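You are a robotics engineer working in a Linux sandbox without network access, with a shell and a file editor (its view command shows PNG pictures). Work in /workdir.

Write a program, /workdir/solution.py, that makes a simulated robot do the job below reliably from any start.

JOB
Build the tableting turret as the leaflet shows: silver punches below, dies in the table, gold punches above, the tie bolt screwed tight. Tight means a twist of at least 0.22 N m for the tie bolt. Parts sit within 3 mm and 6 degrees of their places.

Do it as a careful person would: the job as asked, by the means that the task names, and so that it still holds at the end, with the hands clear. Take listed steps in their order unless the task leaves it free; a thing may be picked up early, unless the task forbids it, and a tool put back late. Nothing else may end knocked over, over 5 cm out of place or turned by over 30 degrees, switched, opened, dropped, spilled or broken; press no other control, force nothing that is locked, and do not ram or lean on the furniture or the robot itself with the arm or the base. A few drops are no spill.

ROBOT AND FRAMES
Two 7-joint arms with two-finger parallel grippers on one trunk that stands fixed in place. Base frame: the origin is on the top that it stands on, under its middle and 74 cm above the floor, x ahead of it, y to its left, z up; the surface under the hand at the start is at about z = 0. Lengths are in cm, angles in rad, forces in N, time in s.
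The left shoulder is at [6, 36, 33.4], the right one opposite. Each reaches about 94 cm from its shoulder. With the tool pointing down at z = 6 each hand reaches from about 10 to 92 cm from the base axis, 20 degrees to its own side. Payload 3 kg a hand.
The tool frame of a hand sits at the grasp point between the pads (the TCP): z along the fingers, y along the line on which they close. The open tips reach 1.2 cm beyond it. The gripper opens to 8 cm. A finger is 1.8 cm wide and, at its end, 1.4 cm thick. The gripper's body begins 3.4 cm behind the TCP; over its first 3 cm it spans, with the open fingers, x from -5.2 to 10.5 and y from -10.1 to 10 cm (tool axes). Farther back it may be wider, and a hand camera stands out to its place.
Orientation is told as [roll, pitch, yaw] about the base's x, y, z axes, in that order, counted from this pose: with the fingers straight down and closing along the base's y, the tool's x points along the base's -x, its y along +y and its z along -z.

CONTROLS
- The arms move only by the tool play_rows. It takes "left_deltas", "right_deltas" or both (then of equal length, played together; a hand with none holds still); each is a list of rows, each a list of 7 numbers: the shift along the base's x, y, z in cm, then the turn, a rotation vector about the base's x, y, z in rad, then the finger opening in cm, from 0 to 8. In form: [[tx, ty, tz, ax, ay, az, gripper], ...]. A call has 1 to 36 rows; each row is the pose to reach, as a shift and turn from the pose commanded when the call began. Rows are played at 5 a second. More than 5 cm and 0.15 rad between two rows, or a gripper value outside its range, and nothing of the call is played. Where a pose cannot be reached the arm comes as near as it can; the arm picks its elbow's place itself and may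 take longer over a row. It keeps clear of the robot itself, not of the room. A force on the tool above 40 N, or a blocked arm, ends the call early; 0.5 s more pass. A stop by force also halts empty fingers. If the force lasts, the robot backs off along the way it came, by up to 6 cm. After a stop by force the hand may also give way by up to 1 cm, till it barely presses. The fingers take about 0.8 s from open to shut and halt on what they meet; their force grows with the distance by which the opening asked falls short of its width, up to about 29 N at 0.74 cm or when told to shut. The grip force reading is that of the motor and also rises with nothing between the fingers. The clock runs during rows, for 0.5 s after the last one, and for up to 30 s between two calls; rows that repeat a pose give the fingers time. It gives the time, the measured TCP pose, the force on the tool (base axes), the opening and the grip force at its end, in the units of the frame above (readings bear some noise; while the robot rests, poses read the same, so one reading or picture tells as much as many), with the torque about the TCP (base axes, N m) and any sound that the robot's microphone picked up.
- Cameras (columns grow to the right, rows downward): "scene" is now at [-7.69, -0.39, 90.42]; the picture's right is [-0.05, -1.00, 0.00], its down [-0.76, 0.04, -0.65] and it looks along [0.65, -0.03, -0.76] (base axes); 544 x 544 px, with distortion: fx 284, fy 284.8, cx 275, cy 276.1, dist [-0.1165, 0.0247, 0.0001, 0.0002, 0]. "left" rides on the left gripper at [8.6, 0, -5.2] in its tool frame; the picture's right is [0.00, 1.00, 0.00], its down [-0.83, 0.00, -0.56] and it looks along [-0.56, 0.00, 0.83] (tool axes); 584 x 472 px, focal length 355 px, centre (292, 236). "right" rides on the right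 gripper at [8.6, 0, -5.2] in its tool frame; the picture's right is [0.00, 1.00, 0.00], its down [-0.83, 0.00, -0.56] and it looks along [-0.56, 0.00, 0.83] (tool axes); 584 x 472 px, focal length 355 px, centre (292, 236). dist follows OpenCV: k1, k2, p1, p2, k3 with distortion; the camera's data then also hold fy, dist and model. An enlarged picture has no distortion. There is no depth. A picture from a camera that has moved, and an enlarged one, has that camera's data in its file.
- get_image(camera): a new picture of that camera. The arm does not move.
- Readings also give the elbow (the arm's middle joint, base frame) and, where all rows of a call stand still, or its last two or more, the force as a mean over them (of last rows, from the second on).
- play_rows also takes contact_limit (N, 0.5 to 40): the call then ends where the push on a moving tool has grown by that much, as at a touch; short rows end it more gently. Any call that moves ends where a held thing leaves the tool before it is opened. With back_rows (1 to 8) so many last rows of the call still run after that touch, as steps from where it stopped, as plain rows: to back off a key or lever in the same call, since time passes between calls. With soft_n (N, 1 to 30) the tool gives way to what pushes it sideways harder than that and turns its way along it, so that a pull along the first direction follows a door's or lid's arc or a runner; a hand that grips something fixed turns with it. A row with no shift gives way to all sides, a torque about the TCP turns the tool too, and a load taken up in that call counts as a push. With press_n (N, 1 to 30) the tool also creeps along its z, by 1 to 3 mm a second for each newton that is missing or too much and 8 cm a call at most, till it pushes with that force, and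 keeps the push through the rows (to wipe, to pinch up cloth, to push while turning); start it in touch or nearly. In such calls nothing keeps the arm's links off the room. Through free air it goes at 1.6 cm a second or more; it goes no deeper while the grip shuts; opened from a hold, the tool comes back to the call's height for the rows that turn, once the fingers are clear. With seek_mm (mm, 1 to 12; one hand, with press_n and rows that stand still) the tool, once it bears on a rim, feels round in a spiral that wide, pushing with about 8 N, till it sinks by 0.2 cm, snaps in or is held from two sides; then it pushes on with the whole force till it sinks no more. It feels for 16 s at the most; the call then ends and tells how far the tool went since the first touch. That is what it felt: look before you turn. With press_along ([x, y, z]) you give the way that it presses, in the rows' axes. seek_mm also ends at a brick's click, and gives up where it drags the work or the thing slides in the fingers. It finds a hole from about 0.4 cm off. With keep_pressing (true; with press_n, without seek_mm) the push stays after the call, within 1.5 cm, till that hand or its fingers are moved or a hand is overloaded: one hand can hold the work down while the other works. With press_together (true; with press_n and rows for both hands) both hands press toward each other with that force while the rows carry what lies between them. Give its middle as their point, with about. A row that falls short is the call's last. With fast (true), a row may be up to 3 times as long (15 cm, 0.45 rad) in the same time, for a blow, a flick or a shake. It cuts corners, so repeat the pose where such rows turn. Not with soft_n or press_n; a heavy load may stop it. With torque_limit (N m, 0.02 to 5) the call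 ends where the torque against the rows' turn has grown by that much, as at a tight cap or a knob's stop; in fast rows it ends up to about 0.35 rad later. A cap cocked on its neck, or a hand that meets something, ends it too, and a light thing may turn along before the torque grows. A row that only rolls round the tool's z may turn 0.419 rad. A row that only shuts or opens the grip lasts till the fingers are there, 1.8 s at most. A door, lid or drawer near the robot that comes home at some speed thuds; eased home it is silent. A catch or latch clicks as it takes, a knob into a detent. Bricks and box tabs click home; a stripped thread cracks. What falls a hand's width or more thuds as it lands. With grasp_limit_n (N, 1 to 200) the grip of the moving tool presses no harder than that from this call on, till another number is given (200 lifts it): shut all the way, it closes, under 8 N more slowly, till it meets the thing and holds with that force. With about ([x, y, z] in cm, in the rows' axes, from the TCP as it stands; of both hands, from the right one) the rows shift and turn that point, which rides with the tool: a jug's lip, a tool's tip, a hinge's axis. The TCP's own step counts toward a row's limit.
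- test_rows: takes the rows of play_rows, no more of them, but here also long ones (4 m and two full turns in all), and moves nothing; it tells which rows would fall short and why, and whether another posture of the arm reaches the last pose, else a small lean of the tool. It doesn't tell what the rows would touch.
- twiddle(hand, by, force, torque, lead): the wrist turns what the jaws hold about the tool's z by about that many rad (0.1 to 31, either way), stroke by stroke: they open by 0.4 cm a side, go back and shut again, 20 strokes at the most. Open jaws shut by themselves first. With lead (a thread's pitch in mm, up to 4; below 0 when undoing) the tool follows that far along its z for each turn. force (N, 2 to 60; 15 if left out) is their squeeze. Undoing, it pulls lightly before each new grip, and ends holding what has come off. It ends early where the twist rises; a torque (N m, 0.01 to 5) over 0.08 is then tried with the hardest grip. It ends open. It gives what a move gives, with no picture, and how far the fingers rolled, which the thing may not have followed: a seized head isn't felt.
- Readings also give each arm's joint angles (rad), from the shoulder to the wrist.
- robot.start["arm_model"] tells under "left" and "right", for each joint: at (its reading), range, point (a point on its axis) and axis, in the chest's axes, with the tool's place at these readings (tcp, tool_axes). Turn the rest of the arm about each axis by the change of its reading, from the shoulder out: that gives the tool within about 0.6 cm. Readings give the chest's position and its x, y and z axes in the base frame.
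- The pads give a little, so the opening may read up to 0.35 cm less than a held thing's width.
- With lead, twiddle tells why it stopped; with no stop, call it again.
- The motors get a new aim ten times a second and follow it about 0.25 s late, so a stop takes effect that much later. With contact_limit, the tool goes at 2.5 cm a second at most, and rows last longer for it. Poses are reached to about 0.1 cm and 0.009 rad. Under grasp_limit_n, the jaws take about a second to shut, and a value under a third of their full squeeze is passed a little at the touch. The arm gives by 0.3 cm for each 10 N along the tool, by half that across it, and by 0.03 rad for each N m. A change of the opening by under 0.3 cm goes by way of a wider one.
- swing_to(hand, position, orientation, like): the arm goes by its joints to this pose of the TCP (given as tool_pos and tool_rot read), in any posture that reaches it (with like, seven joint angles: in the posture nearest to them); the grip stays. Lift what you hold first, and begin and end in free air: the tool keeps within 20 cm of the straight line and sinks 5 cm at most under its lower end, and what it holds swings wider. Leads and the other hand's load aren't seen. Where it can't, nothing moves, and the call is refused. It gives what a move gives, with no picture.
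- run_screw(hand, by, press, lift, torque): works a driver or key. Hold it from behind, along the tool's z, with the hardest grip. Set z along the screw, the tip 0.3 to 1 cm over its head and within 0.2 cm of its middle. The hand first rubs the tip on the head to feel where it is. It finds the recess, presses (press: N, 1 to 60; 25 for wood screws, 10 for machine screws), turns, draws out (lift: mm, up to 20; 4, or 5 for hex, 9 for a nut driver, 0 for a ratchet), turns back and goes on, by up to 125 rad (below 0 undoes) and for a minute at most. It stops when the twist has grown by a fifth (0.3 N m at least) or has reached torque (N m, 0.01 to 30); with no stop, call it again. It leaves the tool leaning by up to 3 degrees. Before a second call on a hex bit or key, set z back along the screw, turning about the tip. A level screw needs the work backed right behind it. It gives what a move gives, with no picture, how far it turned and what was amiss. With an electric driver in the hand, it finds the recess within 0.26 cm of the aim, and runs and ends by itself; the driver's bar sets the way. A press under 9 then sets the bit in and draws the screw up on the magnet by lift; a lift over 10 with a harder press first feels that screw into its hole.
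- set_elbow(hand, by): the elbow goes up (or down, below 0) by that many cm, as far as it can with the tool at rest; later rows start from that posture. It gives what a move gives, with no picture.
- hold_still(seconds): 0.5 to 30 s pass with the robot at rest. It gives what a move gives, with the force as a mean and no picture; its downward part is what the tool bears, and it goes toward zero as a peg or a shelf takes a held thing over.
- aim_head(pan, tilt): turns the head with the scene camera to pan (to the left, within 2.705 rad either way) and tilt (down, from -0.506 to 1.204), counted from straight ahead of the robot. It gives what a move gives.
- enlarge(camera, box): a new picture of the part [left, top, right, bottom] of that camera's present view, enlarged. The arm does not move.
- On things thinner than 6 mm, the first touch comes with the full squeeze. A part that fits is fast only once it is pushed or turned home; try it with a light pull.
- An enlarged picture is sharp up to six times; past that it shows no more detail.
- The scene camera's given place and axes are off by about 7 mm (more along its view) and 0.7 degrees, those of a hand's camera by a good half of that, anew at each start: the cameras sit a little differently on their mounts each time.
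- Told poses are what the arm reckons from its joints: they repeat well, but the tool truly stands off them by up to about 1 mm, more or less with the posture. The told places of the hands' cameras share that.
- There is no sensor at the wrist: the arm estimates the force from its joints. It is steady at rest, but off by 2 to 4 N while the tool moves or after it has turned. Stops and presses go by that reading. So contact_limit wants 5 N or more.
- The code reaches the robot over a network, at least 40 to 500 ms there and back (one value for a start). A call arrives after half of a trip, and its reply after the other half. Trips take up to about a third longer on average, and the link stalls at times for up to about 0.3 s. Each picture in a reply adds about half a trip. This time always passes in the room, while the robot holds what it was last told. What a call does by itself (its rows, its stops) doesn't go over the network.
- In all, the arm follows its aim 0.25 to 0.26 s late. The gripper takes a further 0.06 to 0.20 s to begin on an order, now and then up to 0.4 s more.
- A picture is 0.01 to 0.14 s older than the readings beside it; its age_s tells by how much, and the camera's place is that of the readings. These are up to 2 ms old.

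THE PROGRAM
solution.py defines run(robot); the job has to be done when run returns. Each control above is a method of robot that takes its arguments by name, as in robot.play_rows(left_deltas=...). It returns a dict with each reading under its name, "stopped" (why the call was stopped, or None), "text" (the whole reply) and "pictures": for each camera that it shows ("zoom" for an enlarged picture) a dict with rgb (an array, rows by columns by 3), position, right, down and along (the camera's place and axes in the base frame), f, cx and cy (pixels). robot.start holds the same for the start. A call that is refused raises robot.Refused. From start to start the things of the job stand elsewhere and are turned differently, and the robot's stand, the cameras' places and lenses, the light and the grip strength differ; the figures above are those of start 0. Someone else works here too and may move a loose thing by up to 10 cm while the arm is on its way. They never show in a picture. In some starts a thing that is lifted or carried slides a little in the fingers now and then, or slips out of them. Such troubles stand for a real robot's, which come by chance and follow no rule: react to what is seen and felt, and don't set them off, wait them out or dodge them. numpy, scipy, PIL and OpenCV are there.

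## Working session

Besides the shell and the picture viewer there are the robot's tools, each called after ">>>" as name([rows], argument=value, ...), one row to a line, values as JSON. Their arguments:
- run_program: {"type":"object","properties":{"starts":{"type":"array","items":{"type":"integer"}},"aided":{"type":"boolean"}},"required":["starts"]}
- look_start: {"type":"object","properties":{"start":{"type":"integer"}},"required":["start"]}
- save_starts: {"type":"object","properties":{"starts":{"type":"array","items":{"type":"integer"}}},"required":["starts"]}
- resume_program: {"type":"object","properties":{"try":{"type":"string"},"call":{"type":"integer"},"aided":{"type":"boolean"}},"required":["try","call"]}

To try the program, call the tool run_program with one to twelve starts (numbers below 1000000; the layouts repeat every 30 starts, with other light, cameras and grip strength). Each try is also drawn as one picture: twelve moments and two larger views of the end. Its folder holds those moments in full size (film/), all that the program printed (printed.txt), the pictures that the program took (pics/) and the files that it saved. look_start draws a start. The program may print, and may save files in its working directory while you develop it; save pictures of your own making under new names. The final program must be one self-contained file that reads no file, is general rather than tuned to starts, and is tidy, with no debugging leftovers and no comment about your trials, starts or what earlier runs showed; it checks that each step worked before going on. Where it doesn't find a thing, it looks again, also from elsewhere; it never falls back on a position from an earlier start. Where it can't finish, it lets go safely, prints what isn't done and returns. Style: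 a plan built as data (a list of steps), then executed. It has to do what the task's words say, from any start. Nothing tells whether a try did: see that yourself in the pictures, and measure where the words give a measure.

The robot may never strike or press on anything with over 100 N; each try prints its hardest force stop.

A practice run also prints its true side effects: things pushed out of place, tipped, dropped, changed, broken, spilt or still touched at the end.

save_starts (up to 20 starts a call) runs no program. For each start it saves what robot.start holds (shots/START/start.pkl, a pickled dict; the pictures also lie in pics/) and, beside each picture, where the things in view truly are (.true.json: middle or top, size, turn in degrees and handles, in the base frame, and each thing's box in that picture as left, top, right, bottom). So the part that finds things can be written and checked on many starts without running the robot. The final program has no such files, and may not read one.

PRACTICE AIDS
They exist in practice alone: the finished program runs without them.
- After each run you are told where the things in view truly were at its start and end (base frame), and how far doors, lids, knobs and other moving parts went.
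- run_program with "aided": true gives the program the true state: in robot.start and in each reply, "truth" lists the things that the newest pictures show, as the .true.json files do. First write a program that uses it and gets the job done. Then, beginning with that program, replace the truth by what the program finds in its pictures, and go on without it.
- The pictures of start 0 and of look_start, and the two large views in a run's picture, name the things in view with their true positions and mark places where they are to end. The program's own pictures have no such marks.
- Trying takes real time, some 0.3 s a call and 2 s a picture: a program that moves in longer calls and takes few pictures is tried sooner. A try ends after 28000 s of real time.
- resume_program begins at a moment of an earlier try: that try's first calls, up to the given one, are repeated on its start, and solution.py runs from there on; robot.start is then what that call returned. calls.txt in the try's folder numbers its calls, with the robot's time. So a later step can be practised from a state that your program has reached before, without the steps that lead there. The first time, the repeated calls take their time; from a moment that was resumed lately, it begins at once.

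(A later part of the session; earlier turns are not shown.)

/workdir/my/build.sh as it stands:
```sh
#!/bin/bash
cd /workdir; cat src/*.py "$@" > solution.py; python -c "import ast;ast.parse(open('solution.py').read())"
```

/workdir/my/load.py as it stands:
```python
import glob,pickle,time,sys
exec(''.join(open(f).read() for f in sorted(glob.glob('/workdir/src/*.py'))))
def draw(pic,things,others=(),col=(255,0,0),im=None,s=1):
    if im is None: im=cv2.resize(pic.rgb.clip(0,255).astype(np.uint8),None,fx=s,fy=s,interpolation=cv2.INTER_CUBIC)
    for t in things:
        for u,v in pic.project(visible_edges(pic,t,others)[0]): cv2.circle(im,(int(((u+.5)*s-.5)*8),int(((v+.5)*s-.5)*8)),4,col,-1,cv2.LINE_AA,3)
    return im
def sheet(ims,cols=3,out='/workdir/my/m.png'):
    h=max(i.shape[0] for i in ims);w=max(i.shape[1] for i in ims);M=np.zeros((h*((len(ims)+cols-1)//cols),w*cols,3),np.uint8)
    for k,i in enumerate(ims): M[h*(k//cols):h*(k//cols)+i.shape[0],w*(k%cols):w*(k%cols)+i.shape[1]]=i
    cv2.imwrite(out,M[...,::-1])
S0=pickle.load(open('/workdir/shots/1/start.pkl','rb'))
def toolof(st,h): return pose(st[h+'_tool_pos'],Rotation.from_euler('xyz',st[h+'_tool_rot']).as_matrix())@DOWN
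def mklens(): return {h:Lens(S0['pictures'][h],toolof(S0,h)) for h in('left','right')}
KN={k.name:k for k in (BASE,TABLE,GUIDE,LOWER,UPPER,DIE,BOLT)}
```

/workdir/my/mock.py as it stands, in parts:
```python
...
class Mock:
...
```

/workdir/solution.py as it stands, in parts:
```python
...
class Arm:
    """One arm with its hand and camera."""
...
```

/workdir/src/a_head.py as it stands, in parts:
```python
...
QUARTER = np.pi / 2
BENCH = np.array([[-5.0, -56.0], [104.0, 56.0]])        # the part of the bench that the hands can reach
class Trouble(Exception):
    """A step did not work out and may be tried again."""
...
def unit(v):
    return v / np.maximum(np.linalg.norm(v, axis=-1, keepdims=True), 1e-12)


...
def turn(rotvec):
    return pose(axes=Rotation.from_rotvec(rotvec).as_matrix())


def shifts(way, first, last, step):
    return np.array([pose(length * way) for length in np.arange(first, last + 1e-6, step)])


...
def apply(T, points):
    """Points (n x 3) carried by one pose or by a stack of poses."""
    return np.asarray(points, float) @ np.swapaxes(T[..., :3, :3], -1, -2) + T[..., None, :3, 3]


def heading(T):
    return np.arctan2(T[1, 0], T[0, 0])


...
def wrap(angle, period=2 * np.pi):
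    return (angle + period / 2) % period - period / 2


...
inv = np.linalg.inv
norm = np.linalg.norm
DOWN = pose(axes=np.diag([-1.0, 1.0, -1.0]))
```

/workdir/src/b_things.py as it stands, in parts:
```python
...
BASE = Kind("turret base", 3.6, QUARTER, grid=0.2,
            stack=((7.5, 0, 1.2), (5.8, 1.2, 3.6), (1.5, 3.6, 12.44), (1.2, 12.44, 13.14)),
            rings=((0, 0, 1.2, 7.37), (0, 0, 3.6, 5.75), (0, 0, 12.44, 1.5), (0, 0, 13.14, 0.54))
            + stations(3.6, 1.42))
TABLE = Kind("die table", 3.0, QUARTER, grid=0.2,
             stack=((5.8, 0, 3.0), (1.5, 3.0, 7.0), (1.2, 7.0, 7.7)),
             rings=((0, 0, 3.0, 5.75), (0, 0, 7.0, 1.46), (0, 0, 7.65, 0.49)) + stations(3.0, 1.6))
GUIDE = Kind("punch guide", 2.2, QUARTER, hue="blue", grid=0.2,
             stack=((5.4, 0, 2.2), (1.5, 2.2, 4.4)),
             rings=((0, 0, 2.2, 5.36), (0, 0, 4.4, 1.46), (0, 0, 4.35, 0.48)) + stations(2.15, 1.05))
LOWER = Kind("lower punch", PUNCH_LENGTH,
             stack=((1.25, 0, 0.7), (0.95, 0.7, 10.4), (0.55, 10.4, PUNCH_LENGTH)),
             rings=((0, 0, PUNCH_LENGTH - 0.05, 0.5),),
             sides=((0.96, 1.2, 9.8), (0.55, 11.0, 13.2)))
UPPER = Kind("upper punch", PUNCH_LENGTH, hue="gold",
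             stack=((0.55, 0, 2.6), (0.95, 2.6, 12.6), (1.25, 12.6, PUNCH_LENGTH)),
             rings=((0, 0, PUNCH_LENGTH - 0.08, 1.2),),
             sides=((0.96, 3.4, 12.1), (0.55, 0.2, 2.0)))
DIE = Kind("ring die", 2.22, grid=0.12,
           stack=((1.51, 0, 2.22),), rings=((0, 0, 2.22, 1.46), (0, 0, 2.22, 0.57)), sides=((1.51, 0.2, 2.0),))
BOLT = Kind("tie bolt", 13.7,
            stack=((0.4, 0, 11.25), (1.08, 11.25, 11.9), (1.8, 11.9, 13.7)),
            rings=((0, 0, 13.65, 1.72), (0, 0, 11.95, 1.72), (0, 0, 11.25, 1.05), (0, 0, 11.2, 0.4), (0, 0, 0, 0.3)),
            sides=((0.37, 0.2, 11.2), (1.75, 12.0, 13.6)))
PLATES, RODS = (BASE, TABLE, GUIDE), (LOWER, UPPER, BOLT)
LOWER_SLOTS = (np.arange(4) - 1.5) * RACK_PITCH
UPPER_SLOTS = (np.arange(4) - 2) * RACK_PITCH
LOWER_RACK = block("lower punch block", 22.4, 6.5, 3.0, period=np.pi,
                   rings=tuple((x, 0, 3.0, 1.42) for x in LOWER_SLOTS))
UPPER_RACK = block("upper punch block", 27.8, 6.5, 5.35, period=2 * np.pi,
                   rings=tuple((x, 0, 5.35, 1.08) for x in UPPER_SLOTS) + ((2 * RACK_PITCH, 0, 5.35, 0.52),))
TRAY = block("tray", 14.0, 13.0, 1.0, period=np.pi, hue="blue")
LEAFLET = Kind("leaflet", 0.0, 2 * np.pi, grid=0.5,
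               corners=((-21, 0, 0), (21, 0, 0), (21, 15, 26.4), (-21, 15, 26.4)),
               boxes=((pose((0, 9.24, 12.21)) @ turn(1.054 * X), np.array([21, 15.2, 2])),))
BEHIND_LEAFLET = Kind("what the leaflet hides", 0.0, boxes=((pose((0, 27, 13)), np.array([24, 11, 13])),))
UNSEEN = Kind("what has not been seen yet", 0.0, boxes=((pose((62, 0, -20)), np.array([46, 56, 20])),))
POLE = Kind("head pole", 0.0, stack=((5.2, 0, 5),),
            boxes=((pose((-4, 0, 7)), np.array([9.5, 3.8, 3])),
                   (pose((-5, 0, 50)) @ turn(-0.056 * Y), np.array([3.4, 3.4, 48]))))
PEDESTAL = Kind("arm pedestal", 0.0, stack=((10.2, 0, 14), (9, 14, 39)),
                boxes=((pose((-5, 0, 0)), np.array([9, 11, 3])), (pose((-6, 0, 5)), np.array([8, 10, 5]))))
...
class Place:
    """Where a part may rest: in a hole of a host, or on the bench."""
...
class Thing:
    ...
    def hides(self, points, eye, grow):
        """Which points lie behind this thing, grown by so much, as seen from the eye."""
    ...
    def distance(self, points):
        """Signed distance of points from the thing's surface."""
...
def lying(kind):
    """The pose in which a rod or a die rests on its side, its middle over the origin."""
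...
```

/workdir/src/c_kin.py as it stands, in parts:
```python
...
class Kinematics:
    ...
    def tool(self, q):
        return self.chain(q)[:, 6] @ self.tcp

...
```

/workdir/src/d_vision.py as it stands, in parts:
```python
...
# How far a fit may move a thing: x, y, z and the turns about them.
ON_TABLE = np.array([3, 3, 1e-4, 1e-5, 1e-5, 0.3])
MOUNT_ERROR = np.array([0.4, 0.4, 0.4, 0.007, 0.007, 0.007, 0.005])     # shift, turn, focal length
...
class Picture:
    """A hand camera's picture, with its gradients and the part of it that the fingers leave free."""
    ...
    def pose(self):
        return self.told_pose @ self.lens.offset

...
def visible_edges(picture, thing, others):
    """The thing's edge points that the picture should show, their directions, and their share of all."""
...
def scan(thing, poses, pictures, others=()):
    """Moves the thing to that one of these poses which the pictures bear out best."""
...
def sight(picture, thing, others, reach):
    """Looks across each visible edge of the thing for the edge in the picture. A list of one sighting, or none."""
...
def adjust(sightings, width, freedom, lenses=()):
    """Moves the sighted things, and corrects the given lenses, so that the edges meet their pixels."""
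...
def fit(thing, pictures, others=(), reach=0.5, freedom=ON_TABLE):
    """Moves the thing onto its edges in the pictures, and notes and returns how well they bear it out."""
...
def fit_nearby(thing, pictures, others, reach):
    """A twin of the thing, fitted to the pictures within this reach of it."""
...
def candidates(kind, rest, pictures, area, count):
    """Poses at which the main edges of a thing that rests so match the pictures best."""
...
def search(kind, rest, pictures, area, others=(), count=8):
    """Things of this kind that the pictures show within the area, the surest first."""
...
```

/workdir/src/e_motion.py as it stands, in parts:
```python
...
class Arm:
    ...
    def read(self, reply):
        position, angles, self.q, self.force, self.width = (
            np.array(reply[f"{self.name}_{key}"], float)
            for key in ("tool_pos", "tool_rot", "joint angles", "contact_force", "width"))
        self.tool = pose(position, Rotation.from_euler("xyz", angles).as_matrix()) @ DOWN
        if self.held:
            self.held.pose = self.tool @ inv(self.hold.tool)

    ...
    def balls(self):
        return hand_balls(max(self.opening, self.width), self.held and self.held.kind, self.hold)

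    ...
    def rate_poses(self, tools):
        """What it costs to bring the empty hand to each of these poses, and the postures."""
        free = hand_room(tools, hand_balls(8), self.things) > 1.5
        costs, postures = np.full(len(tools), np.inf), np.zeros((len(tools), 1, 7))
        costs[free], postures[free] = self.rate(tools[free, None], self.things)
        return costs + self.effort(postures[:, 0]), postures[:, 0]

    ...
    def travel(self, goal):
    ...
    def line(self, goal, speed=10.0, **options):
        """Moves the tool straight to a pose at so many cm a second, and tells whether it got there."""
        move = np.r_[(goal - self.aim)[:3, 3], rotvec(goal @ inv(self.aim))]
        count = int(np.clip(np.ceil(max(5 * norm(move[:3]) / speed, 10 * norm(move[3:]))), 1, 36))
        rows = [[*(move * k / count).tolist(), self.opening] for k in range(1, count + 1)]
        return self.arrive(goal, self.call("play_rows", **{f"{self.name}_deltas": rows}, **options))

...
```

```bash
cd /workdir && cat > src/g_scene.py <<'EOF'
# ---------------------------------------------------------------- keeping track of the things

VIEWS = np.array([turn(azimuth * Z) @ turn(tilt * Y) @ turn(roll * Z) @ DOWN for tilt in (0, 0.3, 0.55, 0.8)
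                  for azimuth in around(8 if tilt else 1) for roll in around(8)])
SWEEP = [np.array([x, y, 0]) for x, y in ((0, 21), (0, -21), (-12, -8), (12, -32), (12, 8), (-12, 32))]
STOCK = {LOWER_RACK: (LOWER, LOWER_SLOTS), UPPER_RACK: (UPPER, UPPER_SLOTS)}
SLOT_FLOOR = 0.8


def slots(rack):
    return [Place(pose((x, 0, SLOT_FLOOR)), rack, rack.kind.face - SLOT_FLOOR) for x in STOCK[rack.kind][1]]


def area_round(point, reach):
    return np.clip([point[:2] - reach, point[:2] + reach], *BENCH)


def clearance(thing, others):
    """The room between a part and the other things; below zero if they overlap."""
    centres = apply(thing.pose, thing.kind.balls[:, :3])
    return min((other.distance(centres) - thing.kind.balls[:, 3]).min() for other in others if other is not thing)


class Scene:
    """What stands on the bench, and the looking that keeps this up to date."""

    def __init__(self, robot):
        self.things = [Thing(POLE, pose())]
        self.arms = [Arm(name, robot, self.things) for name in ("left", "right")]
        for arm, other in zip(self.arms, self.arms[::-1]):
            arm.other = other
            self.things.append(Thing(PEDESTAL, pose(arm.kinematics.shoulder * [1, 1, 0])))
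        self.overview = []

    def all(self, *kinds):
        return [thing for thing in self.things if thing.kind in kinds]

    def solid(self, *but):
        return [thing for thing in self.things if thing.kind not in (UNSEEN, BEHIND_LEAFLET) and thing not in but]

    def look(self, point, distance, earlier=()):
        """A picture of a point from this distance, and from elsewhere than the earlier pictures."""
        cameras, ways = pose(point) @ VIEWS @ pose(-distance * Z), -VIEWS[:, :3, 2]
        bias = 2.5 * np.arccos(ways[:, 2].clip(0, 1))
        for picture in earlier:
            bias += 4 * np.exp(-(norm(ways - unit(picture.eye - point), axis=1) / 0.3) ** 2)
        for thing in self.solid():
            bias += 3 * thing.hides(cameras[:, :3, 3], point + Z, 0.3)
        options = []
        for arm in self.arms:
            costs, postures = arm.rate_poses(cameras @ inv(arm.lens.mount))
            options.append((np.min(costs + bias), arm, postures[np.argmin(costs + bias)]))
        cost, arm, posture = min(options, key=lambda option: option[0])
        if np.isinf(cost):
            raise Trouble("no camera can be brought to look there")
        arm.travel(posture)
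        return arm.picture()

    # -- the first look round

    def survey(self):
        """Finds the racks and the leaflet, calibrates the cameras on the racks, and finds the loose parts."""
        self.things[:] = self.all(POLE, PEDESTAL) + [Thing(UNSEEN, pose(28 * Z))]
        unseen = self.things[-1]
        for arm in self.arms:
            arm.line(pose(max(44 - arm.tool[2, 3], 0) * Z) @ arm.aim, 20)
        views = (self.look(BENCH.mean(0) @ [X, Y] + offset, 55) for offset in SWEEP)
        self.overview = [next(views), next(views)]
        for kind in (LOWER_RACK, UPPER_RACK, LEAFLET):
            self.discover(kind, 1, views)
        leaflet, = self.all(LEAFLET)
        self.things.append(Thing(BEHIND_LEAFLET, leaflet.pose))
        unseen.pose = pose(15 * Z)
        middle = np.mean([rack.pose[:3, 3] for rack in self.all(*STOCK)], axis=0) - 16 * leaflet.pose[:3, 1]
        views = (self.look(middle - offset, 46) for offset in SWEEP)
        close_ups = []
        for arm in self.arms[::-1]:
            close_ups += self.circle_rack(arm)
            self.overview.append(next(views))
        self.calibrate(self.overview + close_ups, 2.0)
        for kind, count in ((BASE, 1), (TABLE, 1), (GUIDE, 1), (TRAY, 0), (DIE, 4), (BOLT, 1)):
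            self.discover(kind, count, views, area_round(middle, np.array([36, 60])), close_ups)
        self.calibrate(self.overview + close_ups, 0.45)
        self.things.remove(unseen)

    def discover(self, kind, count, views, area=BENCH, close_ups=()):
        """Adds the things of a kind that the overview shows, and takes more views until there are so many."""
        while True:
            found = self.in_overview(kind, area, close_ups)[:max(count, 1)]
            if len(found) >= count:
                break
            self.overview.append(next(views, None))
            if self.overview[-1] is None:
                raise Trouble(f"{len(found)} of {count} {kind.name}s were found")
        self.things += found
        if kind in STOCK:
            self.things += [Thing(STOCK[kind][0], slot.pose, slot) for slot in slots(found[0])]

    def in_overview(self, kind, area, close_ups):
        others, guesses = self.solid(), []
        if kind is LEAFLET:
            area = area_round(np.mean([rack.middle for rack in self.all(*STOCK)], axis=0), 22)
        for picture in self.overview:
            for rest in [lying(kind), pose()] if kind is BOLT else [pose()]:
                for guess in search(kind, rest, [picture], area, others, 12 if kind is DIE else 6):
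                    if kind in STOCK:
                        punches = [Thing(STOCK[kind][0], slot.pose) for slot in slots(guess)]
                        seen = [fit(punch, [picture], [guess] + punches, 0.3) for punch in punches]
                        guess.support = 0.7 * fit(guess, [picture], others + punches, 0.3) + 0.3 * np.mean(seen)
                    elif close_ups:
                        if kind is DIE:
                            heights = shifts(unit(picture.eye - guess.middle), 0, 1.2, 0.1)
                            scan(guess, heights @ guess.pose, self.overview + close_ups, others)
                        fit(guess, self.overview + close_ups, others, 0.4, FREE if kind is BOLT else ON_TABLE)
                    guesses.append(guess)
        found = []
        for guess in sorted(guesses, key=lambda thing: -thing.support):
            if all(norm(guess.middle - thing.middle) > 2.5 for thing in found):
                if not kind.stack or clearance(guess, others) > -1:
                    found.append(guess)
        DEBUG(kind.name, [(t.middle.round(1).tolist(), round(np.degrees(heading(t.pose))), round(float(t.support), 2)) for t in found[:6 if kind is DIE else 3]])
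        return [thing for thing in found if thing.support > 0.6]

    def circle_rack(self, arm):
        """Pictures of a rack from several sides and heights."""
        rounds = []
        for rack in self.all(*STOCK):
            way = rack.middle - arm.kinematics.shoulder
            rounds.append(arm.rate_poses(np.array([
                pose(rack.pose[:3, 3] + z * Z) @ turn((np.arctan2(way[1], way[0]) + arm.side * angle) * Z) @ DOWN
                for angle, z in ((1.6, 24), (0, 24), (-1.6, 24), (-3.1, 24), (-3.1, 38))])))
        costs, postures = min(rounds, key=lambda option: option[0].clip(0, 3).sum())
        pictures = []
        for posture in postures[np.isfinite(costs)]:
            arm.travel(posture)
            pictures.append(arm.picture())
        return pictures

    def calibrate(self, pictures, reach):
        """Corrects the cameras' mounts and the things' places until all pictures agree."""
        sightings, others = [], self.solid()
        for picture in pictures:
            for thing in self.all(*STOCK, *PLATES, UPPER, LOWER):
                if visible_edges(picture, thing, others)[2] > 0.4 and (reach < 1 or thing.kind is not LOWER):
                    twin = fit_nearby(thing, [picture], others, reach)
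                    if twin.support > 0.7:
                        sightings += [replace(s, thing=thing) for s in sight(picture, twin, self.solid(thing), 0.1)]
        if len(sightings) < 8:
            raise Trouble("the cameras could not be calibrated")
        for width in (3, 1, 0.3, 0.2):
            adjust(sightings, width, ON_TABLE, [arm.lens for arm in self.arms])
        DEBUG("calibrated", len(sightings), [(a.lens.error * [1, 1, 1, 100, 100, 100, 100]).round(2).tolist() for a in self.arms])


EOF
sed -i 's/^ON_TABLE = np.array(\[3, 3, 1e-4, 1e-5, 1e-5, 0.3\])/&\nFREE = np.array([1, 1, 1, 0.15, 0.15, 0.15])/' src/d_vision.py
cat > my/spy.py <<'EOF'
import pickle,time,traceback
KN={k.name:k for k in (BASE,TABLE,GUIDE,LOWER,UPPER,DIE,BOLT)}
def r2(v,n=2): return np.round(v,n).tolist()
SPY=None
def DEBUG(*a): print(f'[{SPY.n} {SPY.st["time"]:.0f}s cpu{time.process_time():.0f}]',*a)
class Spy:
    def __init__(s,r):
        global SPY; SPY=s
        s.r=r; s.start=r.start; s.Refused=r.Refused; s.truth=r.start.get('truth'); s.log=[]; s.n=0; s.st=r.start
    def __getattr__(s,k):
        def f(**a):
            s.n+=1
            try: r=getattr(s.r,k)(**a)
            except s.Refused as e:
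                s.log.append((k,a,str(e))); raise
            if r.get('truth') is not None and k=='get_image': s.truth=r['truth']
            s.log.append((k,a,r if k=='get_image' else {x:v for x,v in r.items() if x!='pictures'}))
            if 'time' in r and k!='get_image':
                s.st=r
                ex=[l[:150] for l in r['text'].split('\n') if l and not l.startswith(('left_','right_','time','chest','head pan','left joints','right joints')) and 'as much as was asked' not in l]
                if ex: DEBUG('    #',k,ex)
            return r
        return f
    def true(s,thing,truth=None):
        c=[t for t in truth or s.truth or [] if t['name']==thing.kind.name]
        if not c: return None
        t=min(c,key=lambda t:norm(t['centre']-thing.middle))
        return 'off',r2(thing.middle-t['centre']),'tilt',t['tilt'],*(['yaw',round(np.degrees(wrap(heading(thing.pose)-np.radians(t['yaw']),QUARTER)),1)] if thing.kind.period else [])
    def save(s):
        if not hasattr(s.r,'offline'): pickle.dump(dict(start=s.start,log=s.log),open('log.pkl','wb'))
EOF
cat > my/e5.py <<'EOF'
def run(robot):
    R=Spy(robot); S=Scene(R); globals()['SC']=S
    try:
        S.survey()
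        E=[(t.kind.name,R.true(t,R.start['truth'])) for t in S.things if t.kind.name in KN]
        print('RESULT median',r2(np.median([e[1][1] for e in E if e[1]],axis=0)),'bad',[e for e in E if e[1] and norm(e[1][1])>0.3])
    except Trouble as t: print('TROUBLE',t)
    finally: R.save()
EOF
cat > my/replay.py <<'EOF'
# replays a logged try through the present sources
class Replay:
    offline=True
    class Refused(Exception): pass
    def __init__(s,run):
        D=pickle.load(open(f'{run}/log.pkl','rb')); s.start=D['start']; s.log=D['log']; s.i=0
    def __getattr__(s,k):
        def f(**a):
            if s.i>=len(s.log): raise SystemExit('end of log')
            n,b,r=s.log[s.i]
            if n!=k: raise SystemExit(f'diverged at {s.i+1}: {k} instead of {n}')
            s.i+=1
            if isinstance(r,str): raise s.Refused(r)
            return r
        return f
EOF
cat > my/t9.py <<'EOF'
exec(open('/workdir/my/load.py').read())
for f in('mock','spy','e5'): exec(open(f'/workdir/my/{f}.py').read())
run(Mock(0))
for k,a,r in SPY.log:
    if k=='swing_to': print(a['hand'],r2(a['position'],0),r2(a['orientation']))
EOF
python my/t9.py; my/build.sh my/spy.py my/e5.py
```

```text
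[8 12s cpu2] lower punch block []
[10 14s cpu3] lower punch block []
[15 22s cpu4] lower punch block []
[17 24s cpu5] lower punch block []
[20 28s cpu6] lower punch block []
TROUBLE 0 of 1 lower punch blocks were found
right [40.0, -52.0, 45.0] [0.0, -0.0, -0.0]
left [52.0, 24.0, 46.0] [-0.0, 0.6, 0.79]
left [56.0, 6.0, 43.0] [0.0, -0.17, -1.47]
left [46.0, -18.0, 46.0] [-0.0, 0.6, 2.36]
left [33.0, -8.0, 46.0] [-0.0, 0.6, -3.14]
left [43.0, 40.0, 48.0] [0.0, 0.15, -0.77]
left [40.0, 52.0, 45.0] [-0.0, -0.0, 0.0]
right [42.0, -48.0, 48.0] [-0.0, 0.14, 0.79]
right [57.0, -32.0, 46.0] [0.0, 0.6, -3.14]
right [57.0, 8.0, 46.0] [0.0, 0.6, -3.14]
right [40.0, -52.0, 45.0] [0.0, -0.0, -0.0]
left [40.0, 35.0, 46.0] [-0.0, 0.6, 0.79]
```

>>> run_program(starts=[0,2,10,13,24,28], aided=true)

```text
start 0: the program ran to its end; ended at 67 s after 35 calls; force stops 0; side effects: none; picture: runs/017_start0/film.png
truly, at the start (base frame, cm): turret base middle [78.0, 0.5, 6.6], turned 89.0 degrees; die table middle [82.7, -15.6, 3.9], turned 82.0 degrees; punch guide middle [81.2, 17.1, 2.2], turned 21.0 degrees; lower punch middle [61.7, -31.5, 7.5], turned 86.0 degrees; ring die middle [58.4, -40.6, 1.1], turned -101.0 degrees; upper punch middle [59.7, 7.0, 7.5], turned 95.0 degrees; lower punch middle [62.1, -26.0, 7.5], turned 86.0 degrees; ring die middle [77.7, -49.0, 1.1], turned 178.0 degrees; upper punch middle [59.2, 12.5, 7.5], turned 95.0 degrees; lower punch middle [62.5, -20.5, 7.5], turned 86.0 degrees; ring die middle [93.7, -38.2, 1.1], turned -96.0 degrees; upper punch middle [58.7, 18.0, 7.5], turned 95.0 degrees; lower punch middle [62.9, -15.0, 7.5], turned 86.0 degrees; ring die middle [85.2, -31.8, 1.1], turned -165.0 degrees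; upper punch middle [58.2, 23.5, 7.5], turned 95.0 degrees; tie bolt middle [55.3, -4.1, 1.2], turned 133.0 degrees
truly, at the end (base frame, cm): turret base middle [78.0, 0.5, 6.6], turned 89.0 degrees; die table middle [82.7, -15.6, 3.9], turned 82.0 degrees; punch guide middle [81.2, 17.1, 2.2], turned 21.0 degrees; lower punch middle [61.7, -31.5, 7.5], turned 86.0 degrees; ring die middle [58.4, -40.6, 1.1], turned -101.0 degrees; upper punch middle [59.7, 7.0, 7.5], turned 95.0 degrees; lower punch middle [62.1, -26.0, 7.5], turned 86.0 degrees; ring die middle [77.7, -49.0, 1.1], turned 178.0 degrees; upper punch middle [59.2, 12.5, 7.5], turned 95.0 degrees; lower punch middle [62.5, -20.5, 7.5], turned 86.0 degrees; ring die middle [93.7, -38.2, 1.1], turned -96.0 degrees; upper punch middle [58.7, 18.0, 7.5], turned 95.0 degrees; lower punch middle [62.9, -15.0, 7.5], turned 86.0 degrees; ring die middle [85.2, -31.8, 1.1], turned -165.0 degrees; upper punch middle [58.2, 23.5, 7.5], turned 95.0 degrees; tie bolt middle [55.3, -4.1, 1.2], turned 133.0 degrees
[8 14s cpu3] lower punch block [([61.7, -23.3, 1.5], 86, 0.95), ([61.3, -28.7, 1.5], 86, 0.67), ([59.2, 15.1, 1.5], 95, 0.66)]
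[8 14s cpu7] upper punch block [([58.6, 18.4, 2.7], 95, 0.98), ([58.1, 23.9, 2.7], 95, 0.65), ([61.4, -20.1, 2.7], 84, 0.62)]
[8 14s cpu9] leaflet [([48.4, -3.0, -0.0], 90, 0.97), ([39.0, -4.2, 0.0], 86, 0.59), ([48.6, -14.5, -0.0], 90, 0.56)]
[35 67s cpu14] calibrated 46 [[-0.24, -0.21, -0.43, 0.24, -0.17, -0.41, 0.08], [0.1, 0.44, 0.17, 0.07, -0.36, 0.3, 0.15]]
[35 67s cpu20] turret base [([78.0, 0.5, 6.6], -1, 0.96), ([82.3, -15.7, 6.6], 82, 0.57), ([76.0, -2.8, 6.6], 28, 0.36)]
[35 67s cpu24] die table [([82.7, -15.7, 3.8], 82, 0.95)]
[35 67s cpu25] punch guide [([81.2, 17.1, 2.2], 21, 0.97)]
[35 67s cpu26] tray [([74.5, -35.6, 0.5], 90, 0.98)]
[35 67s cpu29] ring die [([93.6, -38.2, 1.1], 0, 0.94), ([85.1, -31.8, 1.1], 0, 0.93), ([58.4, -40.5, 1.3], 0, 0.91), ([77.7, -49.0, 1.1], 0, 0.9)]
[35 67s cpu46] tie bolt [([55.3, -4.1, 1.2], 43, 0.77), ([48.4, 13.7, 0.7], 12, 0.52), ([48.4, -19.7, 0.7], -69, 0.49)]
[35 67s cpu51] calibrated 91 [[-0.26, -0.21, -0.38, 0.26, -0.12, -0.37, -0.14], [0.11, 0.43, 0.26, 0.03, -0.41, 0.28, -0.09]]
RESULT median [-0.02, -0.04, -0.03] bad []

start 2: the program ran to its end; ended at 62 s after 35 calls; force stops 0; side effects: none; picture: runs/017_start2/film.png
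truly, at the start (base frame, cm): turret base middle [77.4, -1.1, 6.6], turned 99.0 degrees; die table middle [75.5, -18.6, 3.9], turned 105.0 degrees; punch guide middle [86.2, 23.6, 2.2], turned 95.0 degrees; lower punch middle [60.2, -31.2, 7.5], turned 82.0 degrees; ring die middle [88.6, -13.1, 1.1], turned -167.0 degrees; upper punch middle [60.9, -3.5, 7.5], turned 88.0 degrees; lower punch middle [61.0, -25.8, 7.5], turned 82.0 degrees; ring die middle [86.7, -36.1, 1.1], turned -91.0 degrees; upper punch middle [61.1, 2.0, 7.5], turned 88.0 degrees; lower punch middle [61.8, -20.3, 7.5], turned 82.0 degrees; ring die middle [73.9, -36.6, 1.5], turned -60.0 degrees; upper punch middle [61.3, 7.5, 7.5], turned 88.0 degrees; lower punch middle [62.5, -14.9, 7.5], turned 82.0 degrees; ring die middle [51.3, -37.1, 1.1], turned -132.0 degrees; upper punch middle [61.5, 13.0, 7.5], turned 88.0 degrees; tie bolt middle [59.0, 33.4, 1.2], turned -2.0 degrees
truly, at the end (base frame, cm): turret base middle [77.4, -1.1, 6.6], turned 99.0 degrees; die table middle [75.5, -18.6, 3.9], turned 105.0 degrees; punch guide middle [86.2, 23.6, 2.2], turned 95.0 degrees; lower punch middle [60.2, -31.2, 7.5], turned 82.0 degrees; ring die middle [88.6, -13.1, 1.1], turned -167.0 degrees; upper punch middle [60.9, -3.5, 7.5], turned 88.0 degrees; lower punch middle [61.0, -25.8, 7.5], turned 82.0 degrees; ring die middle [86.7, -36.1, 1.1], turned -91.0 degrees; upper punch middle [61.1, 2.0, 7.5], turned 88.0 degrees; lower punch middle [61.8, -20.3, 7.5], turned 82.0 degrees; ring die middle [73.9, -36.6, 1.5], turned -60.0 degrees; upper punch middle [61.3, 7.5, 7.5], turned 88.0 degrees; lower punch middle [62.5, -14.9, 7.5], turned 82.0 degrees; ring die middle [51.3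, -37.1, 1.1], turned -132.0 degrees; upper punch middle [61.5, 13.0, 7.5], turned 88.0 degrees; tie bolt middle [59.0, 33.4, 1.2], turned -2.0 degrees
[8 12s cpu3] lower punch block [([61.6, -22.9, 1.5], 82, 0.94), ([62.4, -17.5, 1.5], 82, 0.67), ([60.8, -28.4, 1.5], 82, 0.66)]
[8 12s cpu7] upper punch block [([61.6, 7.5, 2.7], 88, 0.99), ([61.1, -3.6, 2.7], -92, 0.71), ([61.6, -19.6, 2.7], -98, 0.67)]
[8 12s cpu9] leaflet [([51.5, -7.6, 0.0], 88, 0.9), ([42.8, -8.6, 0.0], 85, 0.49), ([51.5, -10.6, 0.0], -92, 0.47)]
[35 61s cpu14] calibrated 51 [[-0.06, -0.12, 0.09, -0.06, 0.37, -0.24, 0.15], [0.18, -0.29, -0.14, -0.03, -0.24, 0.18, 0.4]]
[35 61s cpu21] turret base [([77.5, -1.1, 6.6], 9, 0.96), ([75.4, -18.7, 6.6], 15, 0.54), ([75.4, 1.8, 6.6], 65, 0.32)]
[35 61s cpu27] die table [([75.6, -18.6, 3.9], 15, 0.96), ([70.9, -16.0, 3.8], 15, 0.35), ([80.3, -21.3, 3.9], 15, 0.34)]
[35 61s cpu28] punch guide [([86.3, 23.6, 2.2], 5, 0.95)]
[35 61s cpu29] tray [([78.8, -37.5, 0.5], 92, 0.98)]
[35 61s cpu31] ring die [([74.0, -36.7, 1.3], 0, 0.94), ([51.4, -37.1, 1.1], 0, 0.92), ([88.7, -13.1, 1.1], 0, 0.91), ([86.7, -36.1, 1.1], 0, 0.9)]
[35 61s cpu50] tie bolt [([59.0, 33.5, 1.2], -95, 0.79), ([84.9, -34.6, 0.9], 103, 0.41), ([52.5, 5.6, 0.8], 69, 0.26)]
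[35 61s cpu55] calibrated 101 [[-0.07, -0.14, 0.17, -0.11, 0.42, -0.23, -0.07], [0.19, -0.37, 0.08, -0.21, -0.29, 0.17, -0.11]]
RESULT median [0.08, 0.01, -0.03] bad []

start 10: the program ran to its end; ended at 81 s after 40 calls; force stops 0; side effects: none; picture: runs/017_start10/film.png
truly, at the start (base frame, cm): turret base middle [24.8, -7.4, 6.6], turned -92.0 degrees; die table middle [28.8, 9.6, 3.9], turned -74.0 degrees; punch guide middle [22.6, -28.9, 2.2], turned -164.0 degrees; lower punch middle [44.1, 22.7, 7.5], turned -90.0 degrees; ring die middle [8.4, 9.8, 1.1], turned -11.0 degrees; upper punch middle [38.5, -16.7, 7.5], turned -92.0 degrees; lower punch middle [44.2, 17.2, 7.5], turned -90.0 degrees; ring die middle [36.1, 32.0, 1.1], turned 115.0 degrees; upper punch middle [38.3, -22.2, 7.5], turned -92.0 degrees; lower punch middle [44.2, 11.7, 7.5], turned -90.0 degrees; ring die middle [15.2, 3.7, 1.1], turned -6.0 degrees; upper punch middle [38.1, -27.7, 7.5], turned -92.0 degrees; lower punch middle [44.2, 6.2, 7.5], turned -90.0 degrees; ring die middle [27.4, 28.2, 1.5], turned 146.0 degrees; upper punch middle [37.9, -33.2, 7.5], turned -92.0 degrees; tie bolt middle [45.9, -29.9, 1.2], turned 175.0 degrees
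truly, at the end (base frame, cm): turret base middle [24.8, -7.4, 6.6], turned -92.0 degrees; die table middle [28.8, 9.6, 3.9], turned -74.0 degrees; punch guide middle [22.6, -28.9, 2.2], turned -164.0 degrees; lower punch middle [44.1, 22.7, 7.5], turned -90.0 degrees; ring die middle [8.4, 9.8, 1.1], turned -11.0 degrees; upper punch middle [38.5, -16.7, 7.5], turned -92.0 degrees; lower punch middle [44.2, 17.2, 7.5], turned -90.0 degrees; ring die middle [36.1, 32.0, 1.1], turned 115.0 degrees; upper punch middle [38.3, -22.2, 7.5], turned -92.0 degrees; lower punch middle [44.2, 11.7, 7.5], turned -90.0 degrees; ring die middle [15.2, 3.7, 1.1], turned -6.0 degrees; upper punch middle [38.1, -27.7, 7.5], turned -92.0 degrees; lower punch middle [44.2, 6.2, 7.5], turned -90.0 degrees; ring die middle [27.4, 28.2, 1.5], turned 146.0 degrees; upper punch middle [37.9, -33.2, 7.5], turned -92.0 degrees; tie bolt middle [45.9, -29.9, 1.2], turned 175.0 degrees
[9 16s cpu3] lower punch block [([44.9, 14.8, 1.5], 91, 0.94), ([45.0, 9.3, 1.5], 90, 0.68), ([44.9, 20.3, 1.5], 91, 0.67)]
[9 16s cpu8] upper punch block [([38.3, -21.4, 2.7], 88, 0.72), ([37.9, -32.4, 2.7], -92, 0.62), ([45.1, 12.2, 2.7], -91, 0.61)]
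[9 16s cpu9] leaflet [([50.9, -2.7, -0.0], -91, 0.77), ([50.7, -19.7, 0.0], -91, 0.68), ([50.0, -5.8, 0.0], -91, 0.58)]
[40 80s cpu13] calibrated 21 [[0.21, -0.22, -0.78, 0.67, 0.22, 0.03, 0.13], [-0.19, 0.05, -0.2, -0.11, -0.56, 0.5, -0.24]]
[40 80s cpu20] turret base [([24.9, -7.3, 6.6], 88, 0.97), ([29.2, 9.8, 6.6], 15, 0.6), ([28.5, -11.3, 6.6], 88, 0.32)]
[40 80s cpu24] die table [([28.9, 9.7, 3.8], 16, 0.97), ([26.3, 5.0, 3.8], 16, 0.34), ([31.5, 14.4, 3.8], 16, 0.31)]
[40 80s cpu25] punch guide [([22.7, -28.9, 2.2], 16, 0.92)]
[40 80s cpu26] tray [([25.5, 25.6, 0.5], 90, 0.98)]
[40 80s cpu29] ring die [([27.3, 28.4, 1.2], 0, 0.95), ([8.5, 9.8, 1.1], 0, 0.91), ([15.3, 3.7, 1.1], 0, 0.85), ([36.1, 32.0, 1.1], 0, 0.85), ([38.8, -39.7, 1.1], 0, 0.27)]
[40 80s cpu51] tie bolt [([46.0, -29.8, 1.4], 82, 0.73), ([50.4, -20.0, 0.7], -92, 0.49), ([27.6, 31.9, 1.3], -2, 0.45)]
[40 80s cpu56] calibrated 81 [[0.25, -0.16, -0.79, 0.76, 0.1, -0.05, -0.01], [-0.2, 0.06, -0.11, 0.01, -0.53, 0.52, -0.3]]
RESULT median [0.07, 0.06, -0.03] bad [('ring die', ('off', [-0.07, 0.16, -0.3], 'tilt', 0))]

start 13: the program ran to its end; ended at 212 s after 48 calls; force stops 0; side effects: none; picture: runs/017_start13/film.png
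truly, at the start (base frame, cm): turret base middle [26.0, -2.9, 6.6], turned -95.0 degrees; die table middle [25.0, 14.5, 3.9], turned -78.0 degrees; punch guide middle [19.3, -23.5, 2.2], turned 117.0 degrees; lower punch middle [43.6, 25.4, 7.5], turned -90.0 degrees; ring die middle [11.1, -3.0, 1.1], turned -158.0 degrees; upper punch middle [45.3, 1.1, 7.5], turned -94.0 degrees; lower punch middle [43.6, 19.9, 7.5], turned -90.0 degrees; ring die middle [12.2, 15.1, 1.1], turned 137.0 degrees; upper punch middle [44.9, -4.4, 7.5], turned -94.0 degrees; lower punch middle [43.6, 14.4, 7.5], turned -90.0 degrees; ring die middle [14.0, 23.0, 1.1], turned 12.0 degrees; upper punch middle [44.5, -9.8, 7.5], turned -94.0 degrees; lower punch middle [43.5, 8.9, 7.5], turned -90.0 degrees; ring die middle [39.9, 38.2, 1.1], turned 122.0 degrees; upper punch middle [44.1, -15.3, 7.5], turned -94.0 degrees; tie bolt middle [40.0, -32.9, 1.2], turned -174.0 degrees
truly, at the end (base frame, cm): turret base middle [26.0, -2.9, 6.6], turned -95.0 degrees; die table middle [25.0, 14.5, 3.9], turned -78.0 degrees; punch guide middle [19.3, -23.5, 2.2], turned 117.0 degrees; lower punch middle [43.6, 25.4, 7.5], turned -90.0 degrees; ring die middle [11.1, -3.0, 1.1], turned -158.0 degrees; upper punch middle [45.3, 1.1, 7.5], turned -94.0 degrees; lower punch middle [43.6, 19.9, 7.5], turned -90.0 degrees; ring die middle [12.2, 15.1, 1.1], turned 137.0 degrees; upper punch middle [44.9, -4.4, 7.5], turned -94.0 degrees; lower punch middle [43.6, 14.4, 7.5], turned -90.0 degrees; ring die middle [14.0, 23.0, 1.1], turned 12.0 degrees; upper punch middle [44.5, -9.8, 7.5], turned -94.0 degrees; lower punch middle [43.5, 8.9, 7.5], turned -90.0 degrees; ring die middle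 [39.9, 38.2, 1.1], turned 122.0 degrees; upper punch middle [44.1, -15.3, 7.5], turned -94.0 degrees; tie bolt middle [40.0, -32.9, 1.2], turned -174.0 degrees
[8 17s cpu3] lower punch block [([43.3, 17.4, 1.5], 90, 0.93), ([43.3, 11.9, 1.5], 90, 0.69), ([43.3, 23.0, 1.5], 90, 0.65)]
[8 17s cpu6] upper punch block [([43.7, -15.2, 2.7], -94, 0.67), ([43.5, 14.4, 2.7], 90, 0.66), ([43.7, 20.8, 2.7], 90, 0.62)]
[8 17s cpu7] leaflet [([50.5, 1.2, 0.0], -91, 0.77), ([40.3, -2.1, -0.0], -94, 0.39), ([47.0, -18.2, 0.0], -94, 0.38)]
[38 78s cpu12] calibrated 28 [[-0.28, 0.12, 0.13, 0.72, 0.02, 0.3, 0.59], [0.2, 0.03, -0.02, -0.06, -0.2, 0.12, 0.1]]
[38 78s cpu19] turret base [([26.0, -2.9, 6.6], 85, 0.97), ([25.4, 14.6, 6.6], 12, 0.59), ([29.5, -1.3, 6.6], 55, 0.29)]
[38 78s cpu23] die table [([25.0, 14.6, 3.8], 12, 0.97), ([28.0, 19.1, 3.9], 11, 0.31), ([22.1, 10.1, 3.8], 11, 0.3)]
[38 78s cpu24] punch guide [([19.4, -23.5, 2.2], 28, 0.94)]
[38 78s cpu25] tray [([25.5, 30.6, 0.5], 90, 0.98), ([25.4, 26.5, 0.5], 90, 0.44)]
[38 78s cpu29] ring die [([12.2, 15.2, 1.1], 0, 0.92), ([39.9, 38.2, 1.1], 0, 0.9), ([14.0, 23.1, 1.1], 0, 0.9), ([11.1, -3.0, 1.1], 0, 0.87)]
[38 78s cpu47] tie bolt [([19.2, 30.5, 1.3], 93, 0.42), ([23.4, 37.2, 1.2], -178, 0.41), ([26.4, -9.3, 6.7], 0, 0.28)]
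[40 110s cpu75] tie bolt [([19.2, 30.5, 1.4], 93, 0.45), ([23.4, 37.2, 1.2], -178, 0.42), ([47.2, 8.3, 0.6], -89, 0.27)]
[42 141s cpu109] tie bolt [([23.8, 37.2, 1.2], -178, 0.46), ([19.2, 30.5, 1.3], 93, 0.44), ([19.3, 28.0, 1.0], 87, 0.43)]
[44 173s cpu143] tie bolt [([19.2, 30.4, 1.4], 94, 0.46), ([23.8, 37.2, 1.2], -178, 0.46), ([19.3, 28.0, 1.0], 88, 0.42)]
[48 211s cpu180] tie bolt [([19.2, 30.4, 1.4], 94, 0.46), ([23.8, 37.2, 1.2], -178, 0.46), ([19.3, 28.0, 1.0], 88, 0.42)]
TROUBLE 0 of 1 tie bolts were found

start 24: the program ran to its end; ended at 75 s after 40 calls; force stops 0; side effects: none; picture: runs/017_start24/film.png
truly, at the start (base frame, cm): turret base middle [24.7, 2.8, 6.6], turned -95.0 degrees; die table middle [22.1, 20.3, 3.9], turned 4.0 degrees; punch guide middle [23.8, -17.7, 2.2], turned 168.0 degrees; lower punch middle [40.4, 28.3, 7.5], turned -75.0 degrees; upper punch middle [39.0, -3.0, 7.5], turned -90.0 degrees; lower punch middle [41.8, 23.0, 7.5], turned -75.0 degrees; ring die middle [35.4, 46.3, 1.1], turned 170.0 degrees; upper punch middle [39.0, -8.5, 7.5], turned -90.0 degrees; lower punch middle [43.3, 17.7, 7.5], turned -75.0 degrees; ring die middle [39.2, 35.8, 1.1], turned -52.0 degrees; upper punch middle [39.0, -14.0, 7.5], turned -90.0 degrees; lower punch middle [44.7, 12.3, 7.5], turned -75.0 degrees; ring die middle [7.0, 7.5, 1.1], turned 104.0 degrees; upper punch middle [39.0, -19.5, 7.5], turned -90.0 degrees; tie bolt middle [46.6, -26.8, 1.2], turned 79.0 degrees; turret leaflet middle [60.9, 3.0, 13.3], turned -90.0 degrees
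truly, at the end (base frame, cm): turret base middle [24.7, 2.8, 6.6], turned -95.0 degrees; die table middle [22.1, 20.3, 3.9], turned 4.0 degrees; punch guide middle [23.8, -17.7, 2.2], turned 168.0 degrees; lower punch middle [40.4, 28.3, 7.5], turned -75.0 degrees; ring die middle [17.9, 48.6, 1.1], turned -20.0 degrees; upper punch middle [39.0, -3.0, 7.5], turned -90.0 degrees; lower punch middle [41.8, 23.0, 7.5], turned -75.0 degrees; ring die middle [35.4, 46.3, 1.1], turned 170.0 degrees; upper punch middle [39.0, -8.5, 7.5], turned -90.0 degrees; lower punch middle [43.3, 17.7, 7.5], turned -75.0 degrees; ring die middle [39.2, 35.8, 1.1], turned -52.0 degrees; upper punch middle [39.0, -14.0, 7.5], turned -90.0 degrees; lower punch middle [44.7, 12.3, 7.5], turned -75.0 degrees; ring die middle [7.0, 7.5, 1.1], turned 104.0 degrees; upper punch middle [39.0, -19.5, 7.5], turned -90.0 degrees; tie bolt middle [46.6, -26.8, 1.2], turned 79.0 degrees
[8 16s cpu3] lower punch block [([42.3, 21.4, 1.5], 105, 0.96), ([40.8, 26.7, 1.5], 105, 0.7), ([43.8, 16.0, 1.5], 105, 0.68)]
[8 16s cpu6] upper punch block [([38.1, -13.4, 2.7], 90, 0.8), ([41.9, 24.5, 2.7], 105, 0.65), ([43.4, 18.8, 2.7], 105, 0.64)]
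[8 16s cpu7] leaflet [([51.1, 4.0, 0.0], -90, 0.91), ([60.9, 4.1, 0.0], -93, 0.62), ([39.8, 2.3, -0.0], -90, 0.45)]
[40 75s cpu13] calibrated 35 [[-0.33, -0.44, 0.1, 1.04, 0.2, 0.36, -0.02], [0.0, 0.25, 0.18, 0.48, 0.72, 0.4, 0.05]]
[40 75s cpu18] turret base [([24.6, 2.8, 6.6], 86, 0.97), ([22.3, 20.3, 6.6], 5, 0.55), ([26.1, -0.4, 6.6], 52, 0.32)]
[40 75s cpu21] die table [([22.0, 20.3, 3.9], 4, 0.97), ([26.1, 16.7, 3.9], 4, 0.33)]
[40 75s cpu23] punch guide [([23.7, -17.6, 2.2], 78, 0.97)]
[40 75s cpu24] tray [([25.3, 35.6, 0.5], 90, 0.97), ([25.3, 32.6, 0.5], 90, 0.45), ([20.2, 35.1, 0.5], 0, 0.41)]
[40 75s cpu27] ring die [([39.2, 35.8, 1.1], 0, 0.95), ([7.0, 7.5, 1.3], 0, 0.92), ([17.9, 48.5, 1.2], 0, 0.86), ([35.4, 46.3, 1.1], 0, 0.85)]
[40 75s cpu46] tie bolt [([46.7, -26.8, 0.9], -80, 0.69), ([51.1, -11.0, 1.2], -94, 0.51), ([19.2, 33.2, 1.0], -117, 0.49)]
[40 75s cpu50] calibrated 70 [[-0.34, -0.54, 0.33, 0.83, 0.21, 0.44, -0.35], [-0.08, 0.16, 0.15, 0.19, 1.05, 0.49, 0.54]]
RESULT median [-0.08, 0.06, -0.03] bad [('lower punch', ('off', [0.08, 0.42, -0.03], 'tilt', 0)), ('upper punch', ('off', [-0.89, -4.93, -0.03], 'tilt', 0)), ('ring die', ('off', [-17.49, 2.23, 0.1], 'tilt', 0)), ('tie bolt', ('off', [0.09, -0.04, -0.34], 'tilt', 83))]

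start 28: the program ran to its end; ended at 96 s after 34 calls; force stops 0; side effects: none; picture: runs/017_start28/film.png
truly, at the start (base frame, cm): turret base middle [78.6, 2.4, 6.6], turned -93.0 degrees; die table middle [82.7, -19.1, 3.9], turned -91.0 degrees; punch guide middle [80.0, 20.4, 2.2], turned -144.0 degrees; lower punch middle [61.5, -32.4, 7.5], turned 89.0 degrees; ring die middle [71.8, -10.0, 1.1], turned 62.0 degrees; upper punch middle [64.5, 0.1, 7.5], turned 110.0 degrees; lower punch middle [61.6, -26.9, 7.5], turned 89.0 degrees; ring die middle [51.6, -29.1, 1.1], turned 64.0 degrees; upper punch middle [62.7, 5.3, 7.5], turned 110.0 degrees; lower punch middle [61.7, -21.4, 7.5], turned 89.0 degrees; ring die middle [85.7, -34.2, 1.1], turned -164.0 degrees; upper punch middle [60.8, 10.5, 7.5], turned 110.0 degrees; lower punch middle [61.8, -15.9, 7.5], turned 89.0 degrees; ring die middle [56.4, -7.8, 1.1], turned -175.0 degrees; upper punch middle [58.9, 15.6, 7.5], turned 110.0 degrees; tie bolt middle [60.2, 22.0, 6.8], turned 79.0 degrees
truly, at the end (base frame, cm): turret base middle [78.6, 2.4, 6.6], turned -93.0 degrees; die table middle [82.7, -19.1, 3.9], turned -91.0 degrees; punch guide middle [80.0, 20.4, 2.2], turned -144.0 degrees; lower punch middle [61.5, -32.4, 7.5], turned 89.0 degrees; ring die middle [71.8, -10.0, 1.1], turned 62.0 degrees; upper punch middle [64.5, 0.1, 7.5], turned 110.0 degrees; lower punch middle [61.6, -26.9, 7.5], turned 89.0 degrees; ring die middle [51.6, -29.1, 1.1], turned 64.0 degrees; upper punch middle [62.7, 5.3, 7.5], turned 110.0 degrees; lower punch middle [61.7, -21.4, 7.5], turned 89.0 degrees; ring die middle [85.7, -34.2, 1.1], turned -164.0 degrees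; upper punch middle [60.8, 10.5, 7.5], turned 110.0 degrees; lower punch middle [61.8, -15.9, 7.5], turned 89.0 degrees; ring die middle [56.4, -7.8, 1.1], turned -175.0 degrees; upper punch middle [58.9, 15.6, 7.5], turned 110.0 degrees; tie bolt middle [60.2, 22.0, 6.8], turned 79.0 degrees
[8 13s cpu3] lower punch block [([61.8, -24.5, 1.5], 89, 0.96), ([61.7, -30.0, 1.5], 89, 0.66), ([61.9, -19.0, 1.5], 89, 0.66)]
[8 13s cpu7] upper punch block [([61.2, -27.5, 2.7], -89, 0.67), ([58.5, 15.5, 2.7], 110, 0.66), ([64.7, -0.1, 2.7], -70, 0.65)]
[8 13s cpu8] leaflet [([49.7, -8.1, 0.0], 89, 0.67), ([49.6, -16.6, -0.0], 89, 0.64)]
[24 45s cpu12] calibrated 8 [[-0.15, 0.18, 0.16, 0.03, -0.3, 0.03, 0.1], [-0.24, 1.57, 0.57, -1.06, 0.78, 0.41, 0.07]]
[24 45s cpu16] turret base [([78.5, 2.1, 6.6], 87, 0.6), ([75.5, 0.8, 6.6], 56, 0.35), ([82.6, -19.1, 6.6], 87, 0.33)]
[26 53s cpu21] turret base [([78.5, 2.1, 6.6], 87, 0.59), ([75.5, 0.8, 6.6], 56, 0.35), ([81.1, -19.3, 6.6], 3, 0.33)]
[29 62s cpu28] turret base [([76.9, 2.2, 6.6], 87, 0.6), ([81.0, -19.2, 6.6], -3, 0.38), ([77.0, -0.6, 6.6], 32, 0.31)]
[29 62s cpu34] die table [([81.1, -19.4, 3.9], 0, 0.64), ([84.9, -15.6, 3.9], 0, 0.24), ([77.2, -23.1, 3.9], 90, 0.23)]
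[29 62s cpu36] punch guide [([78.4, 20.2, 2.2], 36, 0.89), ([77.6, 14.8, 2.2], 37, 0.28)]
[29 62s cpu38] tray [([72.9, -34.7, 0.5], 90, 0.49)]
[29 62s cpu42] ring die [([84.0, -34.1, 1.9], 0, 0.54), ([70.2, -10.2, 1.3], 0, 0.52), ([51.7, -29.0, 2.1], 0, 0.47), ([54.8, -8.0, 1.7], 0, 0.47), ([57.1, 20.6, 2.3], 0, 0.35)]
[31 85s cpu48] ring die [([70.2, -10.2, 1.6], 0, 0.48), ([84.0, -34.1, 1.9], 0, 0.47), ([54.8, -7.9, 1.7], 0, 0.43), ([51.7, -29.0, 2.1], 0, 0.41), ([57.1, 20.6, 2.3], 0, 0.35)]
[34 96s cpu56] ring die [([84.4, -33.5, 1.9], 0, 0.53), ([70.2, -10.2, 1.6], 0, 0.48), ([54.8, -7.9, 1.7], 0, 0.43), ([51.7, -29.0, 2.1], 0, 0.41), ([57.1, 20.6, 2.3], 0, 0.35), ([86.2, -31.2, 1.5], 0, 0.12)]
TROUBLE 0 of 4 ring dies were found
```

```bash
cd /workdir && cat > my/t10.py <<'EOF'
exec(open('/workdir/my/load.py').read())
def pics(run):
    D=pickle.load(open(run+'/log.pkl','rb'));ln=mklens()
    return [Picture(r['pictures'][a['camera']],ln[a['camera']],8) for k,a,r in D['log'] if k=='get_image']
if __name__=='__main__':
  ims=[]
  for n in (10,13,24,28):
    for p in pics(f'runs/017_start{n}')[:2]:
        C=[Thing(UPPER_RACK,T) for T in candidates(UPPER_RACK,pose(),[p],BENCH,6)]
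        print(n,[(c.middle[:2].round().tolist(),round(np.degrees(heading(c.pose)))) for c in C])
        ims.append(cv2.resize(draw(p,C[:1]),None,fx=.8,fy=.8))
  sheet(ims,4)
EOF
python my/t10.py
```

```text
Traceback (most recent call last):
  File "/workdir/my/t10.py", line 8, in <module>
    for p in pics(f'runs/017_start{n}')[:2]:
             ~~~~^^^^^^^^^^^^^^^^^^^^^^
  File "/workdir/my/t10.py", line 3, in pics
    D=pickle.load(open(run+'/log.pkl','rb'));ln=mklens()
                  ~~~~^^^^^^^^^^^^^^^^^^^^^
FileNotFoundError: [Errno 2] No such file or directory: 'runs/017_start10/log.pkl'
```

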